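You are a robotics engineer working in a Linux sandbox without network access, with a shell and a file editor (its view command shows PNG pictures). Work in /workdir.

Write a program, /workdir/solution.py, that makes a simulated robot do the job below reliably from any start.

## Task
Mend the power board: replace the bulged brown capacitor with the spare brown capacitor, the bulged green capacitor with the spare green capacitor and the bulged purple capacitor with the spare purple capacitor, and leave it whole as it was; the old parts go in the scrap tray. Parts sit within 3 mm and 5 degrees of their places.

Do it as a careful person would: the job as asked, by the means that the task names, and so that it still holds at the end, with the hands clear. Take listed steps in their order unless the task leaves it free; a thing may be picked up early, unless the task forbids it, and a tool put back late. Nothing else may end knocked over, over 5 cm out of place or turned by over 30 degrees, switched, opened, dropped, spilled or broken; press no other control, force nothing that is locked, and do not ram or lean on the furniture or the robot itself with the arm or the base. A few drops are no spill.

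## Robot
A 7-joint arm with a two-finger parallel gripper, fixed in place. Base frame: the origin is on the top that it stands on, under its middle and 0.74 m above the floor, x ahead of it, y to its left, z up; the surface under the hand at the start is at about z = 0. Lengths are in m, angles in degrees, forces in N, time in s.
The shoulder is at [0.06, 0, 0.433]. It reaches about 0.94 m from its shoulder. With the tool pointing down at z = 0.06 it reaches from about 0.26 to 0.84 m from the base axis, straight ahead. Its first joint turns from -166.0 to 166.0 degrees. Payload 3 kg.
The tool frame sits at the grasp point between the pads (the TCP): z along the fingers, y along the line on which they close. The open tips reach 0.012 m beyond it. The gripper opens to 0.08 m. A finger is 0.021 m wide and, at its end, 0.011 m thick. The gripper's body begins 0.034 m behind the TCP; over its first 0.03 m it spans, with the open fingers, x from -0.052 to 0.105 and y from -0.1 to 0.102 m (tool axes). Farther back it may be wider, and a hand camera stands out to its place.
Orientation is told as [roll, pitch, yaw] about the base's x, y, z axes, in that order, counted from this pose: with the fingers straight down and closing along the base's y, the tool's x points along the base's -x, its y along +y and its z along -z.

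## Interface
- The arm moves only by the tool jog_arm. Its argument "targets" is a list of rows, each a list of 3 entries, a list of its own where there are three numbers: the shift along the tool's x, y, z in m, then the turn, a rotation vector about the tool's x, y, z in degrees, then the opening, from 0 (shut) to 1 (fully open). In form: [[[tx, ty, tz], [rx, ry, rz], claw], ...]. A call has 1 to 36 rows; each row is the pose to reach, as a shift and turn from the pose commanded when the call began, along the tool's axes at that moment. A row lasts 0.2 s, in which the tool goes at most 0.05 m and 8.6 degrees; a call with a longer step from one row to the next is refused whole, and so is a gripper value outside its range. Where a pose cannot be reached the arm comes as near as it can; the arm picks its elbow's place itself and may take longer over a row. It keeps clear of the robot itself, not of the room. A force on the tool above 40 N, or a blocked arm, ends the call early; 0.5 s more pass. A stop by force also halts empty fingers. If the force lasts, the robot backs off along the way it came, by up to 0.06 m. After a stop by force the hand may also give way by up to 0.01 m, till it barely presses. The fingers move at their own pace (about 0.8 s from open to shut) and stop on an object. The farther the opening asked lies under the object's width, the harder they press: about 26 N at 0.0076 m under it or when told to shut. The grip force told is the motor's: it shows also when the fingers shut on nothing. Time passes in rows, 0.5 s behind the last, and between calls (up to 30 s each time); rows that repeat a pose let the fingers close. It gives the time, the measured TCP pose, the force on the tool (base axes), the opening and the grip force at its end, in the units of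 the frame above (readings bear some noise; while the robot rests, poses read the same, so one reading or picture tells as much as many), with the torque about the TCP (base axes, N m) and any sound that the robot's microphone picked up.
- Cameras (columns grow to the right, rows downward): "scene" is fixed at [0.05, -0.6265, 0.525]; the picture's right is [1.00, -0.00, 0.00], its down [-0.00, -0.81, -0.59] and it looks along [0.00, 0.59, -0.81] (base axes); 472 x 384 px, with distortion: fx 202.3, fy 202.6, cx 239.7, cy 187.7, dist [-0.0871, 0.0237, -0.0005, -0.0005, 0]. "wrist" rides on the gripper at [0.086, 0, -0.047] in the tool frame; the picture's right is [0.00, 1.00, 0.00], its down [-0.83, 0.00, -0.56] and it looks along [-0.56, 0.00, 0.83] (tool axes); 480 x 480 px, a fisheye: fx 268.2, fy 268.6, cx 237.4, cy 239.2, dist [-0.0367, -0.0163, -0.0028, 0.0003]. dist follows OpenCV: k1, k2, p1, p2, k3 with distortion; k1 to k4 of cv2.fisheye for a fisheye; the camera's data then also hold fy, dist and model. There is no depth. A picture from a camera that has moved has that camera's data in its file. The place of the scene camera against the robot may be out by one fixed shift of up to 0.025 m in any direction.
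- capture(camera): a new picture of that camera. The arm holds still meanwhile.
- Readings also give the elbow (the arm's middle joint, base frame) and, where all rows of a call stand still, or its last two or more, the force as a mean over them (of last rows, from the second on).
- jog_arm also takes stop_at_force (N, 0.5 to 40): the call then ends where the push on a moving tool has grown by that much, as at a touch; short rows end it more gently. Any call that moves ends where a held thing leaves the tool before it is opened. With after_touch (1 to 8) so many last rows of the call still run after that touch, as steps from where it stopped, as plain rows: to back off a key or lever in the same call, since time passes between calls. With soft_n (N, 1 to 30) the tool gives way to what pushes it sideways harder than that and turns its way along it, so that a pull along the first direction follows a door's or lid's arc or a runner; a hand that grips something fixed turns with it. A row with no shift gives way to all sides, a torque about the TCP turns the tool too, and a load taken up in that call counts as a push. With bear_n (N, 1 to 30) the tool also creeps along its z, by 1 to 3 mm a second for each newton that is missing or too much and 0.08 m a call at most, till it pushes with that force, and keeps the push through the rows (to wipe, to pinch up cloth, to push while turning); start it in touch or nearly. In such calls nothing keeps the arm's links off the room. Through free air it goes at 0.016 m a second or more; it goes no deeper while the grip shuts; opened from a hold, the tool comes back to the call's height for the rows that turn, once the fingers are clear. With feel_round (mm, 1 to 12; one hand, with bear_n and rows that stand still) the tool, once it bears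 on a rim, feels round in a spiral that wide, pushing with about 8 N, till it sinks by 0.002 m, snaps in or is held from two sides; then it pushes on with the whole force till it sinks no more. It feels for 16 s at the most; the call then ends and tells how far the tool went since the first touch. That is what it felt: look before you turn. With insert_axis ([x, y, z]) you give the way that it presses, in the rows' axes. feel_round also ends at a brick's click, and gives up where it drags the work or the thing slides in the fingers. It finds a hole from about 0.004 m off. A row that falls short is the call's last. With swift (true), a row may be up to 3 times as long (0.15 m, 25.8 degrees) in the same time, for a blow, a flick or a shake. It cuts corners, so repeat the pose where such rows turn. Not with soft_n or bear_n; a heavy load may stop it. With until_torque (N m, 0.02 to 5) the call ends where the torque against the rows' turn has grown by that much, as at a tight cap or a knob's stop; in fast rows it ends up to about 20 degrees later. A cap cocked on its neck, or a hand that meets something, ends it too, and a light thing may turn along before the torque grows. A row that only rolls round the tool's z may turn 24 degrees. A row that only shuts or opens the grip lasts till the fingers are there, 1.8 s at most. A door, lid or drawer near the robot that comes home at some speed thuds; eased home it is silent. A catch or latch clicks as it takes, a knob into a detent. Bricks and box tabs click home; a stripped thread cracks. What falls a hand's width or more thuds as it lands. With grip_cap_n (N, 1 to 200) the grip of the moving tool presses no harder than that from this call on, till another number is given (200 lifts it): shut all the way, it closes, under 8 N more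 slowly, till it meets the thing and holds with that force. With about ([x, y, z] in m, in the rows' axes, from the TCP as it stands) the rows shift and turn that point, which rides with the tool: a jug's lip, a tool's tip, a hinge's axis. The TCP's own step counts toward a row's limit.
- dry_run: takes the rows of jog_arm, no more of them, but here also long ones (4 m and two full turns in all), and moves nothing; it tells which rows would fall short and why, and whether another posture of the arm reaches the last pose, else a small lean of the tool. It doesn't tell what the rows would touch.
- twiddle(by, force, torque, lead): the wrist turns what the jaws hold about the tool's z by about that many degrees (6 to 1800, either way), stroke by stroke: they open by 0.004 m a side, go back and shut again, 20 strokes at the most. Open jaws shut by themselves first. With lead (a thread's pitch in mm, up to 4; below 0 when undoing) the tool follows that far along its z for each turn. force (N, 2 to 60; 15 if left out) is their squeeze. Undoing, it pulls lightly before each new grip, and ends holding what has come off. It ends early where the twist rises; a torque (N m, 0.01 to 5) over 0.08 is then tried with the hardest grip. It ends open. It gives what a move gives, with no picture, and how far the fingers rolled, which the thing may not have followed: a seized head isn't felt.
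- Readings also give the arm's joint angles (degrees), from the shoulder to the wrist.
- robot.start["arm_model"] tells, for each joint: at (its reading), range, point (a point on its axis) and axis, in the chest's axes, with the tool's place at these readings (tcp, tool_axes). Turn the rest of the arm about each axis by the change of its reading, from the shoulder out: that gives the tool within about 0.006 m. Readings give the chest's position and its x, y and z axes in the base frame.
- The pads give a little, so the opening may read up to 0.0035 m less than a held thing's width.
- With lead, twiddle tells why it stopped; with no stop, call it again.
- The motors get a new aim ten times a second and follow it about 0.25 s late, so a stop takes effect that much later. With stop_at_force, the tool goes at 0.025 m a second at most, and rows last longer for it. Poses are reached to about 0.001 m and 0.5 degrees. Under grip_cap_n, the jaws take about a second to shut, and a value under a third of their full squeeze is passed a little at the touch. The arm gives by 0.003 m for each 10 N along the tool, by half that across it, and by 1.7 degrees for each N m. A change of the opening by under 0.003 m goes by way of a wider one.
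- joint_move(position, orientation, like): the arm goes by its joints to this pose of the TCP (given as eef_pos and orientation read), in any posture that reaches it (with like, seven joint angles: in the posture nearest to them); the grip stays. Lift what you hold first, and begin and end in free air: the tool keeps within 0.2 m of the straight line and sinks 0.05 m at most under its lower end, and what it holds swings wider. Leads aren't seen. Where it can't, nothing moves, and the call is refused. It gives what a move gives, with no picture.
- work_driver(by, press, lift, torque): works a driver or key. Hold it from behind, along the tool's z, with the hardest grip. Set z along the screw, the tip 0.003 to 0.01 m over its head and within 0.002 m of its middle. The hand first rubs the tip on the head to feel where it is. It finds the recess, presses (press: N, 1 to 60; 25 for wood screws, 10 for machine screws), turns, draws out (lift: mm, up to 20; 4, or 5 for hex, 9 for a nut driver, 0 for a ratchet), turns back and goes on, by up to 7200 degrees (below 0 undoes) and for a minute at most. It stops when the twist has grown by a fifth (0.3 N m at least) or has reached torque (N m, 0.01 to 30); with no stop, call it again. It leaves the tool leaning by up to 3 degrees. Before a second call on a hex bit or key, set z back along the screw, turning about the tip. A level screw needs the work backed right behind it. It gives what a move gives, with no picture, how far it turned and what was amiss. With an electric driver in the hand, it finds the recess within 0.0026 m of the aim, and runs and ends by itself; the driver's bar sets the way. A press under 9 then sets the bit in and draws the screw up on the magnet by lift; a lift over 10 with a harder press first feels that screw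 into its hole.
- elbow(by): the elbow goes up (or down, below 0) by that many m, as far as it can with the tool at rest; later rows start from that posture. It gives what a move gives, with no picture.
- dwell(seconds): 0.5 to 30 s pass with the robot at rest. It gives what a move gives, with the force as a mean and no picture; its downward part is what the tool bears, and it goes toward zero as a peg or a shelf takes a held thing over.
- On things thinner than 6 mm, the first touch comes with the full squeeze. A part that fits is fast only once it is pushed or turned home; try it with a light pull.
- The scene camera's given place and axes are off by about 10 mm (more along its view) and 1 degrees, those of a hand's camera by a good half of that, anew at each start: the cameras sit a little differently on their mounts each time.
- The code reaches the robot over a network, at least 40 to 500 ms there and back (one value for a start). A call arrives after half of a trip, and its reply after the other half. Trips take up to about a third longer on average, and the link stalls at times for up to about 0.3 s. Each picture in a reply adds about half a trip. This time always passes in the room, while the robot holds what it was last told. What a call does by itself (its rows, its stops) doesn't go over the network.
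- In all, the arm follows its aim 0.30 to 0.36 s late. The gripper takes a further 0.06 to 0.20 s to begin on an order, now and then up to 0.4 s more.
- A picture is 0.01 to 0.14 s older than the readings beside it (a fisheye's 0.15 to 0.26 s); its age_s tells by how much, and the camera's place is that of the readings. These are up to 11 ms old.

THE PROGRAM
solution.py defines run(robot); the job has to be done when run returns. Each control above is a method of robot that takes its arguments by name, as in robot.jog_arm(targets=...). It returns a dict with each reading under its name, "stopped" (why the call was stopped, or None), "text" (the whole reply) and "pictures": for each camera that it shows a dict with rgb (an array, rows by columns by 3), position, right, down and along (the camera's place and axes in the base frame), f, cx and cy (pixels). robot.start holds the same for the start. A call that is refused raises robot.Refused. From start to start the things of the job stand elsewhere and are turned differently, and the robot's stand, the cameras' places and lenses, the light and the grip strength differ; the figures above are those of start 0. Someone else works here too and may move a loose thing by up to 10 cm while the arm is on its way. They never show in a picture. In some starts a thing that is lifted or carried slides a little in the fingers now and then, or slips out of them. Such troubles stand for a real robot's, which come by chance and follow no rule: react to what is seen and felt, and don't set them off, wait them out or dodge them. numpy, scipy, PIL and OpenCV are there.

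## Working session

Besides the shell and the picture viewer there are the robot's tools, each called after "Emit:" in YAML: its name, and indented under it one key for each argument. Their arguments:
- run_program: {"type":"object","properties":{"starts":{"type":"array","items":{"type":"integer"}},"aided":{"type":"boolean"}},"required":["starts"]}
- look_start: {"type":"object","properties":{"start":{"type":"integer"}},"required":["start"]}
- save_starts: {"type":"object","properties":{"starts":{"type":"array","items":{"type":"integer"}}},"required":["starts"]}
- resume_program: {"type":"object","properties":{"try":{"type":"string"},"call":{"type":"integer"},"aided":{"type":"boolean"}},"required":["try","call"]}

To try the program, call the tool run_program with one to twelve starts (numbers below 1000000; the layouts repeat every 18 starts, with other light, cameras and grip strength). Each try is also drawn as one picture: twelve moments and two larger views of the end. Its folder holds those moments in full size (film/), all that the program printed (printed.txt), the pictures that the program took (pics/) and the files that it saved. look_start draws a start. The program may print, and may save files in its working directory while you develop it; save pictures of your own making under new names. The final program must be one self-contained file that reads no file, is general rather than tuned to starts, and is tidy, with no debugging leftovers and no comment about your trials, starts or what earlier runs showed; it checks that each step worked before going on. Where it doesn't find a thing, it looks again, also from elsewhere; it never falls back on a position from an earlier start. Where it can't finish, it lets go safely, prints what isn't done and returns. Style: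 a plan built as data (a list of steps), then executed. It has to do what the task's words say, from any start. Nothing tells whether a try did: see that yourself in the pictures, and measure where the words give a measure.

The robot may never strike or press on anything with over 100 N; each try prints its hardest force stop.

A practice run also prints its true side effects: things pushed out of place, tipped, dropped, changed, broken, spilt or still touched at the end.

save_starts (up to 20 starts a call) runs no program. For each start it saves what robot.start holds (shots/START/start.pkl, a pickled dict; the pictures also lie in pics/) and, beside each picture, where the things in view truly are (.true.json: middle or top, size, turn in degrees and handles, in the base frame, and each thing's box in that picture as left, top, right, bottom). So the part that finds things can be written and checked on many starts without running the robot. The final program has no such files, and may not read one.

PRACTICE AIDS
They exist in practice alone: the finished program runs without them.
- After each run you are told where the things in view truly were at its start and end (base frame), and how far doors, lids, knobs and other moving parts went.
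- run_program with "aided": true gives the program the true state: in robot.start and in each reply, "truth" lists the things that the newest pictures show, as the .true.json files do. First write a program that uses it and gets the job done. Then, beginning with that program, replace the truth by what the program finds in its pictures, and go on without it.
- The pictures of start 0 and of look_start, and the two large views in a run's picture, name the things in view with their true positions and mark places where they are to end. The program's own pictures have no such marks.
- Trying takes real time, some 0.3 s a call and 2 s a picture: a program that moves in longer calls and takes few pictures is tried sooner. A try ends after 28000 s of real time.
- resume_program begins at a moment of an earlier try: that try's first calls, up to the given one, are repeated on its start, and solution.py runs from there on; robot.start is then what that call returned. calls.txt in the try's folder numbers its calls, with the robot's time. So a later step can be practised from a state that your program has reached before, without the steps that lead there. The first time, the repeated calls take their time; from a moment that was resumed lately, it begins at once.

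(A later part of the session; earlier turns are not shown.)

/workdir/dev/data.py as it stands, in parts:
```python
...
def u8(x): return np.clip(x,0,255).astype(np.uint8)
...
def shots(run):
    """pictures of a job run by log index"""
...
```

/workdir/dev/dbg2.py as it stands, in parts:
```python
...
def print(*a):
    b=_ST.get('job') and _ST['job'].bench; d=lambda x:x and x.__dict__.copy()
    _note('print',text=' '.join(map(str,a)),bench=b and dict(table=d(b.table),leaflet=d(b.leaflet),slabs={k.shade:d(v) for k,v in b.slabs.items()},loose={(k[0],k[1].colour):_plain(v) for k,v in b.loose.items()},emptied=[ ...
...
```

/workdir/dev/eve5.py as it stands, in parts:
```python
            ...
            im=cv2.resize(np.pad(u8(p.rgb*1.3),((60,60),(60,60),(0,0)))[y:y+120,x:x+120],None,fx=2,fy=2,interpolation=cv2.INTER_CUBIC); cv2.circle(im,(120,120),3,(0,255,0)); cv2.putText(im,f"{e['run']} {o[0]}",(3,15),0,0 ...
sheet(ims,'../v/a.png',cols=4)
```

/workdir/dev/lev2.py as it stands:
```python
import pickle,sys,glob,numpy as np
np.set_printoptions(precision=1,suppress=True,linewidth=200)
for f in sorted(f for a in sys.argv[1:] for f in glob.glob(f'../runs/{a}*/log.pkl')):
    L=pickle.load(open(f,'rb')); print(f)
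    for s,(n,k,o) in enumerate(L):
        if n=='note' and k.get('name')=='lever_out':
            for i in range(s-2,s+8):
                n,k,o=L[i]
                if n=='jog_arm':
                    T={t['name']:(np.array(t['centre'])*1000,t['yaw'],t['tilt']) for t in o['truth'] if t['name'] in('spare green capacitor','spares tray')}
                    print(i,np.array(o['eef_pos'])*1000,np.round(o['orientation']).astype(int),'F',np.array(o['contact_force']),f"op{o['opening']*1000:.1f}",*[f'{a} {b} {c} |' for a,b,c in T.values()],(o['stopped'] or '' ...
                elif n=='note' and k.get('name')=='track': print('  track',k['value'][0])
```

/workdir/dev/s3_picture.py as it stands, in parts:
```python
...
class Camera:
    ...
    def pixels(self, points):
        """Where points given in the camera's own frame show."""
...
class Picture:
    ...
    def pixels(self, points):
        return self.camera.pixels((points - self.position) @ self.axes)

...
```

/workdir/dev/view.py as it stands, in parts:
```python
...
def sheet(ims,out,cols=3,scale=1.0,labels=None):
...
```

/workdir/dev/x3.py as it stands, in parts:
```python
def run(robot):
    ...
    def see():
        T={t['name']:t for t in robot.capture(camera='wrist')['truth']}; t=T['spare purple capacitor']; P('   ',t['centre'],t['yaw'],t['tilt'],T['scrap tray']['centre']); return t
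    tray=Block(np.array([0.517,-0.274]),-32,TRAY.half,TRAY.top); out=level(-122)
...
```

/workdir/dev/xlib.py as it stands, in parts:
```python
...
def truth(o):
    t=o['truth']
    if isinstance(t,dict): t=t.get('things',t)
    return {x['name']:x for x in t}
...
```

```bash
cd /workdir/dev && python lev2.py 057 | cut -c1-190; python tr.py 057_start4062/ 225 330 | grep -v "dry:\|fit_rim\|track\|capture\|joint" | cut -c1-170
```

```text
../runs/057_start4041/log.pkl
202 [577.   39.9  35.4] [ 0  0 91] F [-0.9 -1.1  0.9] op23.9 [576.  40.  23.] -70.0 1 | [607.   6.   7.] 2.0 0 | 
203 [576.7  38.9  35.9] [ 0  0 91] F [-0.8  0.2 -0.2] op14.7 [577.  40.  23.] -70.0 1 | [607.   5.   7.] 1.0 0 | 
205 [590.   42.3  35.8] [32  0 91] F [1.8 1.4 0.8] op14.9 [584.  43.  25.] -70.0 30 | [607.   7.   7.] 0.0 0 | 
206 [589.   40.2  57.7] [33  0 91] F [-0.1  0.3 -0.5] op14.5 [582.  41.  47.] -69.0 32 | [605.   6.   7.] 1.0 1 | 
  track True
211 [576.6  39.9  79.6] [ 0  0 91] F [ 0.  -0.2 -0.6] op14.5 [577.  41.  66.] -68.0 4 | [605.   6.   7.] 1.0 0 | 
../runs/057_start4044/log.pkl
210 [ 381.5 -327.    25.8] [ 0  0 45] F [ 0.1  0.5 -0.1] op24.0 [ 382. -328.   23.] -107.0 5 | [ 395. -390.    7.] -45.0 0 | 
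211 [ 381.3 -327.3   26.6] [ 0  0 45] F [ 0.4 -0.8  2.7] op15.0 [ 381. -327.   23.] -107.0 1 | [ 394. -389.    7.] -45.0 0 | 
213 [ 386.8 -332.7   32.7] [25  0 45] F [-0.6 -1.3  0.4] op14.9 [ 384. -331.   26.] -104.0 24 | [ 395. -389.    7.] -44.0 1 | 
214 [ 386.5 -332.7   53.8] [26  0 45] F [-0.9 -0.2 -0.5] op14.9 [ 384. -331.   47.] -104.0 25 | [ 400. -385.   19.] -38.0 10 | 
  track False
219 [ 386.8 -332.5   33.7] [26  0 45] F [-1.6  0.8  7. ] op14.9 [ 384. -331.   27.] -104.0 26 | [ 399. -389.    7.] -38.0 0 | 
../runs/057_start4059/log.pkl
203 [575.8  40.5  35.1] [ 0  0 92] F [ 0.4 -0.7  0. ] op24.1 [576.  41.  23.] -70.0 1 | [607.   6.   7.] 2.0 0 | 
204 [575.7  40.6  35.1] [ 0  0 92] F [-0.6  0.9  0.7] op15.0 [576.  40.  23.] -70.0 1 | [607.   6.   7.] 2.0 0 | 
206 [591.1  41.3  36. ] [33  0 92] F [1.  0.2 1.3] op16.4 [586.  41.  26.] -68.0 26 | [611.   5.   8.] 2.0 1 | 
207 [590.1  40.7  58.1] [33  0 92] F [ 0.9 -0.3 -1.3] op15.0 [584.  40.  48.] -67.0 32 | [608.   7.  23.] 7.0 13 | 
  track False
212 [590.   40.8  36.5] [33  0 92] F [-0.3 -0.4  0.1] op15.0 [583.  40.  26.] -67.0 32 | [610.   7.   7.] 5.0 1 | 
270 [575.5  41.   34.6] [ 0  0 95] F [-0.2  0.6 -0.1] op23.9 [576.  40.  25.] -62.0 4 | [609.   6.   7.] 4.0 0 | 
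271 [575.4  41.   34.5] [ 0  0 95] F [-0.4 -0.3 -0.8] op15.0 [575.  40.  25.] -62.0 4 | [609.   6.   7.] 5.0 0 | 
273 [589.3  43.1  37.1] [32  0 95] F [ 0.  -0.4  2.4] op14.9 [585.  42.  29.] -63.0 32 | [610.   7.  10.] 4.0 3 | 
274 [588.6  42.7  58.5] [33  0 95] F [-0.5  0.   0.4] op15.0 [584.  41.  50.] -63.0 33 | [610.   7.   7.] 4.0 0 | 
  track True
279 [575.3  41.   80. ] [ 0  0 95] F [0.2 0.5 0.1] op15.0 [575.  40.  71.] -62.0 5 | [610.   7.   7.] 4.0 0 | 
../runs/057_start4062/log.pkl
242 [ 382.1 -327.6   24.9] [ 0  0 45] F [ 0.9 -0.7  0.1] op24.0 [ 382. -328.   23.] -107.0 5 | [ 395. -390.    6.] -45.0 0 | 
243 [ 381.6 -326.6   25.2] [ 0  0 45] F [0.8 0.4 0.6] op15.3 [ 381. -327.   23.] -106.0 2 | [ 394. -389.    7.] -44.0 1 | 
245 [ 386.7 -332.9   32.5] [26  0 45] F [ 0.3 -0.4  1. ] op14.8 [ 384. -331.   26.] -105.0 24 | [ 395. -389.    7.] -42.0 0 | 
246 [ 386.7 -332.5   54.2] [26  0 45] F [-0.4 -0.3 -1. ] op14.8 [ 384. -331.   47.] -105.0 25 | [ 398. -386.   19.] -38.0 10 | 
  track False
251 [ 386.7 -332.4   34.3] [26  0 45] F [-1.   1.7 11.3] op14.9 [ 383. -331.   28.] -105.0 26 | [ 400. -386.    7.] -43.0 0 | 
../runs/057_start4080/log.pkl
211 [ 381.  -327.5   25.4] [ 0  0 46] F [ 0.2  0.5 -0.7] op23.8 [ 382. -328.   23.] -107.0 5 | [ 395. -390.    7.] -45.0 0 | 
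212 [ 381.  -327.5   25.4] [ 0  0 46] F [-0.4  0.4  0.2] op15.1 [ 381. -327.   23.] -107.0 0 | [ 394. -389.    7.] -45.0 0 | 
214 [ 386.5 -332.6   33. ] [25  0 46] F [-0.6 -0.3  1.9] op15.0 [ 384. -331.   26.] -105.0 24 | [ 395. -389.    7.] -42.0 1 | 
215 [ 385.8 -331.6   54.3] [26  0 46] F [-0.1  0.3 -1.2] op15.0 [ 383. -330.   47.] -105.0 25 | [ 398. -385.   19.] -39.0 10 | 
  track False
220 [ 386.3 -332.3   34.4] [26  0 46] F [-1.6  2.   8.4] op15.0 [ 384. -330.   28.] -105.0 26 | [ 399. -386.    7.] -42.0 0 | 
../runs/057_start4098/log.pkl
212 [ 381.6 -327.    25.3] [ 0  0 45] F [ 0.1 -0.3  0.5] op23.9 [ 382. -328.   23.] -107.0 5 | [ 395. -390.    7.] -45.0 0 | 
213 [ 381.5 -327.    25.1] [ 0  0 45] F [-0.3 -1.3 -0.8] op15.4 [ 381. -327.   23.] -107.0 1 | [ 394. -389.    7.] -45.0 0 | 
215 [ 387.3 -332.6   33. ] [25  0 45] F [-0.5 -1.1  2.5] op15.4 [ 385. -331.   27.] -106.0 24 | [ 395. -389.    7.] -43.0 1 | 
216 [ 387.  -331.6   54.7] [26  0 45] F [-0.3  0.2  0.6] op15.3 [ 384. -330.   48.] -106.0 25 | [ 394. -389.    7.] -43.0 0 | 
  track True
221 [ 382.2 -327.    69.7] [ 0  0 45] F [ 1.3  0.2 -0.3] op15.3 [ 382. -328.   63.] -104.0 1 | [ 394. -389.    7.] -43.0 0 | 
../runs/057_start4116/log.pkl
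213 [ 381.6 -327.5   25.4] [ 0  0 46] F [0.6 0.2 0. ] op24.0 [ 382. -328.   23.] -107.0 5 | [ 395. -390.    7.] -45.0 0 | 
214 [ 381.6 -327.4   25.3] [ 0  0 46] F [0.  1.7 0.5] op15.4 [ 382. -327.   23.] -106.0 1 | [ 394. -389.    7.] -45.0 0 | 
216 [ 386.  -332.    32.8] [26  0 46] F [-0.4 -0.2  0.2] op15.4 [ 385. -331.   30.] -109.0 26 | [ 395. -391.    7.] -44.0 0 | 
217 [ 386.5 -332.4   54.3] [26  0 46] F [0.1 0.1 0.3] op15.4 [ 386. -332.   52.] -109.0 26 | [ 395. -391.    7.] -44.0 0 | 
  track True
222 [ 380.9 -327.3   69.6] [ 0  0 46] F [ 0.3  0.  -0.2] op15.4 [ 381. -327.   67.] -106.0 0 | [ 395. -391.    7.] -44.0 0 | 
../runs/057_start4134/log.pkl
213 [ 381.3 -327.4   26.1] [ 0  0 46] F [ 0.2 -0.6  0.4] op24.2 [ 382. -328.   23.] -107.0 5 | [ 395. -390.    7.] -45.0 0 | 
214 [ 381.3 -327.4   26.6] [ 0  0 46] F [ 0.4 -0.4  2.1] op15.1 [ 381. -327.   23.] -106.0 1 | [ 394. -389.    7.] -45.0 0 | 
216 [ 386.3 -332.3   32.6] [25  0 46] F [0.1 0.3 1.9] op15.6 [ 384. -331.   26.] -106.0 24 | [ 394. -389.    7.] -44.0 0 | 
217 [ 386.3 -332.3   54.9] [26  0 46] F [0.3 1.2 1.3] op15.2 [ 384. -330.   49.] -106.0 25 | [ 394. -389.    7.] -44.0 0 | 
  track True
222 [ 380.7 -326.7   70. ] [ 0  0 46] F [ 0.3 -0.6 -0.6] op15.2 [ 381. -327.   63.] -103.0 1 | [ 394. -389.    7.] -44.0 0 | 
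231     fit_can (can(green [ 381.7 -327.6   26.6] U) 0.59)
232     stripe_of [366.1 930.6   0. ]
233   c138 t163 jog_a  [ 397.3 -349.8  101.1] [  0 -20 125] F [-0.1 -0.2 -0.3] op24.0  
240     fit_can (can(green [ 381.2 -327.1   26.6] U) 0.685)
241   c145 t172 jog_a  [ 380.8 -327.5   54.6] [ 0  0 45] F [-1.1  0.5 -0.1] op24.0  
242   c146 t174 jog_a {'stop_at_force': 4.0} [ 382.1 -327.6   24.9] [ 0  0 45] F [ 0.9 -0.7  0.1] op24.0  
243   c147 t175 jog_a  [ 381.6 -326.6   25.2] [ 0  0 45] F [0.8 0.4 0.6] op15.3  
244 == lever_out (([ 386.3 -332.2   32.1] (3, 3)))
245   c148 t177 jog_a  [ 386.7 -332.9   32.5] [26  0 45] F [ 0.3 -0.4  1. ] op14.8  
246   c149 t180 jog_a  [ 386.7 -332.5   54.2] [26  0 45] F [-0.4 -0.3 -1. ] op14.8  
251   c152 t184 jog_a  [ 386.7 -332.4   34.3] [26  0 45] F [-1.   1.7 11.3] op14.9  
252   c153 t186 jog_a  [ 383.1 -327.9   34.1] [ 0  0 45] F [-0.9  2.4 21.2] op14.9  
253   c154 t188 jog_a  [ 383.1 -327.9   34.3] [ 0  0 45] F [0.3 0.  0. ] op24.1  
254   c155 t189 jog_a  [ 381.4 -327.1   70.3] [ 0  0 45] F [-0.3  0.6 -1. ] op24.1  
255 == find_again (foam)
261     find_slab block([ 401.1 -389.3] 137.0)
262 >>> the spare green capacitor does not come out of the foam
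263 == recover ()
265 == take_spare (green)
266 == pick_up ((spare green))
267 == inspect ((spare green) [ 381.2 -327.1   25. ])
276     fit_can (can(green [ 439.9 -308.9    9.8] -29) 0.67)
278 == drags ((spare green))
279   c169 t204 jog_a  [ 439.  -303.6   87.8] [ 0  5 45] F [-0.3  0.9 -0.1] op0.2  
286     fit_can (can(green [ 441.7 -309.6    9.8] 151) 0.715)
287   c176 t212 jog_a  [ 435.6 -306.4   49.8] [  0   0 150] F [-0.3  0.3  0.6] op0.2  
288   c177 t215 jog_a {'stop_at_force': 2.0} [ 435.  -306.    27.9] [  0   0 150] F [0.5 0.  0.6] op0.2  stopped in row 8: the force on the tool changed by as much as was
289   c178 t221 jog_a {'bear_n': 3, 'stop_at_force': 10.0} [ 384.5 -295.3   24.9] [  0   0 150] F [1.4 1.7 3.6] op0.2  
290   c179 t223 jog_a  [ 383.5 -296.2   68.4] [  0   0 150] F [-0.2 -0.8  0.2] op0.2  
291 == inspect ((spare green) [ 388.5 -298.3    9.8])
302     fit_can (can(green [ 437.  -308.5    8.4] 151) 0.871)
304 == drags ((spare green))
305   c190 t238 jog_a  [ 441.6 -303.5   87.8] [ 0  5 45] F [-0.3  0.2  0.2] op0.2  
312     fit_can (can(green [ 437.1 -308.7    8.4] 150) 0.825)
313   c197 t246 jog_a  [ 432.  -305.9   48.5] [  0   0 135] F [ 0.9  0.5 -0.2] op0.2  
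314   c198 t249 jog_a {'stop_at_force': 2.0} [ 432.5 -305.2   27.6] [  0   0 135] F [ 0.3 -0.9  1.3] op0.2  stopped in row 9: the force on the tool changed by as much as 
315   c199 t255 jog_a {'bear_n': 3, 'stop_at_force': 10.0} [ 381.6 -294.2   24.8] [  0   0 135] F [0.8 2.  2.4] op0.2  
316   c200 t256 jog_a  [ 380.5 -294.7   69.8] [  0   0 135] F [-0.1  0.   0.6] op0.2  
317 == inspect ((spare green) [ 385.5 -298.     8.4])
328     fit_can (can(green [ 425.2 -307.6    8.7] 150) 0.867)
330 == drags ((spare green))
```

```bash
cd /workdir/dev && python tr.py 057_start4062/ 330 470 | grep -v "dry:\|fit_rim\|track\|capture\|joint" | cut -c1-170; cat > t.py <<'EOF'
from data import *
ims=[]
G=shots('057_start4062/')
for i in [i for i in G.ids if 268<i<440][::2][:12]:
    p=G[i]; t=p.truth.get('spare green capacitor')
    if not t: continue
    x,y=p.pixels(np.array(t['centre'])).astype(int)
    im=cv2.resize(np.pad(u8(p.rgb*1.3),((90,90),(90,90),(0,0)))[y:y+180,x:x+180],None,fx=1.7,fy=1.7,interpolation=cv2.INTER_CUBIC); cv2.putText(im,f"{i}",(3,15),0,0.5,(0,255,255),1); ims.append(im)
    print(i,t['centre'],t['yaw'],t['tilt'],p.truth.get('spare purple capacitor',{}).get('centre'))
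sheet(ims,'../v/a.png',cols=4)
EOF
python t.py
```

```text
330 == drags ((spare green))
331   c211 t271 jog_a  [ 429.8 -302.5   87.7] [ 0  5 45] F [-0.8 -0.8  0.4] op0.2  
338     fit_can (can(green [ 425.3 -308.     8.7] 149) 0.828)
339   c218 t279 jog_a  [ 422.6 -312.7   49.4] [  0   0 105] F [0.5 0.1 0.6] op0.2  
340   c219 t281 jog_a {'stop_at_force': 2.0} [ 422.4 -312.7   28. ] [  0   0 105] F [-0.3 -0.6  0.8] op0.2  stopped in row 8: the force on the tool changed by as much as 
341   c220 t287 jog_a {'bear_n': 3, 'stop_at_force': 10.0} [ 375.7 -294.    27.9] [  0   0 105] F [-0.8 -0.2 -0.7] op0.2  
342   c221 t289 jog_a  [ 375.7 -293.7   72.1] [  0   0 105] F [-1.1  0.2  0.5] op0.2  
343 == inspect ((spare green) [ 378.1 -289.2    8.7])
353     fit_can (can(green [ 398.5 -299.4    8. ] 147) 0.902)
355   c231 t301 jog_a  [ 402.7 -294.2   88.2] [ 0  5 45] F [ 0.4 -0.1  0. ] op24.3  
362     fit_can (can(green [ 398.3 -299.2    8. ] 145) 0.796)
363   c238 t309 jog_a  [ 395.9 -297.    44.7] [  0   0 145] F [-0.9 -0.4  0.9] op24.3  
364   c239 t311 jog_a {'stop_at_force': 4.0} [ 395.9 -297.1   24.2] [  0   0 145] F [-0.4 -0.8  0.5] op24.1  stopped in row 6: the force on the tool changed by as much as
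365 >>> the spare green capacitor could not be grasped
366 == recover ()
368   c241 t313 jog_a  [ 392.8 -297.6   70.9] [  0   0 145] F [ 0.1 -0.8 -0.2] op24.1  
369 == take_spare (green)
370 == pick_up ((spare green))
371 == inspect ((spare green) [ 398.5 -299.4    8. ])
382     fit_can (can(green [ 398.7 -299.7    8.4] 146) 0.872)
384   c252 t328 jog_a  [ 397.  -293.1   87.6] [ 0  5 90] F [-0.2  0.6 -0.3] op24.1  
390     fit_can (can(green [ 398.6 -299.6    8.4] 146) 0.774)
391   c258 t334 jog_a  [ 395.7 -297.6   44.5] [  0   0 146] F [-0.3 -0.3 -0.6] op24.1  
392   c259 t336 jog_a {'stop_at_force': 4.0} [ 395.3 -298.3   24.3] [  0   0 146] F [-0.7  0.4  1.2] op24.1  stopped in row 6: the force on the tool changed by as much as
393 >>> the spare green capacitor could not be grasped
394 == recover ()
396   c261 t338 jog_a  [ 394.9 -297.2   69.3] [  0   0 146] F [ 0.6 -0.7  0.5] op24.1  
397 == take_spare (green)
398 == pick_up ((spare green))
399 == inspect ((spare green) [ 398.7 -299.7    8.4])
410     fit_can (can(green [ 398.4 -299.4    8. ] 147) 0.904)
412   c272 t352 jog_a  [ 401.2 -294.4   87.7] [ 0  5 45] F [-0.9 -0.1  0.3] op24.1  
419     fit_can (can(green [ 398.4 -299.3    8. ] 146) 0.792)
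420   c279 t360 jog_a  [ 394.7 -296.6   43.6] [  0   0 146] F [-0.6 -0.1  0.7] op24.1  
421   c280 t362 jog_a {'stop_at_force': 4.0} [ 394.9 -297.9   24.5] [  0   0 146] F [ 0.2 -0.3  1.1] op24.1  stopped in row 6: the force on the tool changed by as much as
422 >>> the spare green capacitor could not be grasped
423 == recover ()
425   c282 t365 jog_a  [ 393.7 -296.6   69.3] [  0   0 146] F [-0.3  0.5 -0.7] op23.9  
426 == take_spare (green)
427 == pick_up ((spare green))
428 == inspect ((spare green) [ 398.4 -299.4    8. ])
439     fit_can (can(green [ 398.4 -299.5    8.6] 147) 0.9)
441   c293 t379 jog_a  [ 401.6 -294.1   88. ] [ 0  5 46] F [ 0.3 -0.5 -0.4] op23.9  
448     fit_can (can(green [ 398.5 -299.6    8.6] 145) 0.818)
449   c300 t387 jog_a  [ 394.4 -298.    46.6] [ -7   0 145] F [-0.6  0.7 -0.1] op23.9  
450   c301 t389 jog_a {'stop_at_force': 4.0} [ 394.8 -297.9   27.3] [ -7   0 145] F [0.1 0.3 0.4] op23.9  stopped in row 6: the force on the tool changed by as much as wa
451 >>> the spare green capacitor could not be grasped
452 == recover ()
454   c303 t392 jog_a  [ 394.2 -297.1   71.7] [ -7   0 145] F [-0.1 -0.4  0.8] op24.1  
455 == take_spare (green)
456 == pick_up ((spare green))
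457 == inspect ((spare green) [ 398.4 -299.5    8.6])
469     fit_can (can(green [ 398.6 -299.4    8.1] 147) 0.909)
271 [0.443, -0.31, 0.008] 59.0 90 [0.39, -0.312, 0.006]
285 [0.443, -0.31, 0.008] 59.0 90 [0.39, -0.312, 0.006]
301 [0.439, -0.31, 0.008] 60.0 90 [0.379, -0.312, 0.006]
323 [0.428, -0.309, 0.008] -121.0 90 [0.372, -0.312, 0.006]
337 [0.428, -0.309, 0.008] -121.0 90 [0.372, -0.312, 0.006]
352 [0.401, -0.301, 0.008] -124.0 90 [0.372, -0.312, 0.006]
376 [0.401, -0.301, 0.008] -124.0 90 [0.372, -0.311, 0.006]
389 [0.401, -0.301, 0.008] -124.0 90 [0.372, -0.311, 0.006]
409 [0.401, -0.301, 0.008] -124.0 90 [0.372, -0.312, 0.006]
433 [0.401, -0.301, 0.008] -124.0 90 [0.372, -0.311, 0.006]
```

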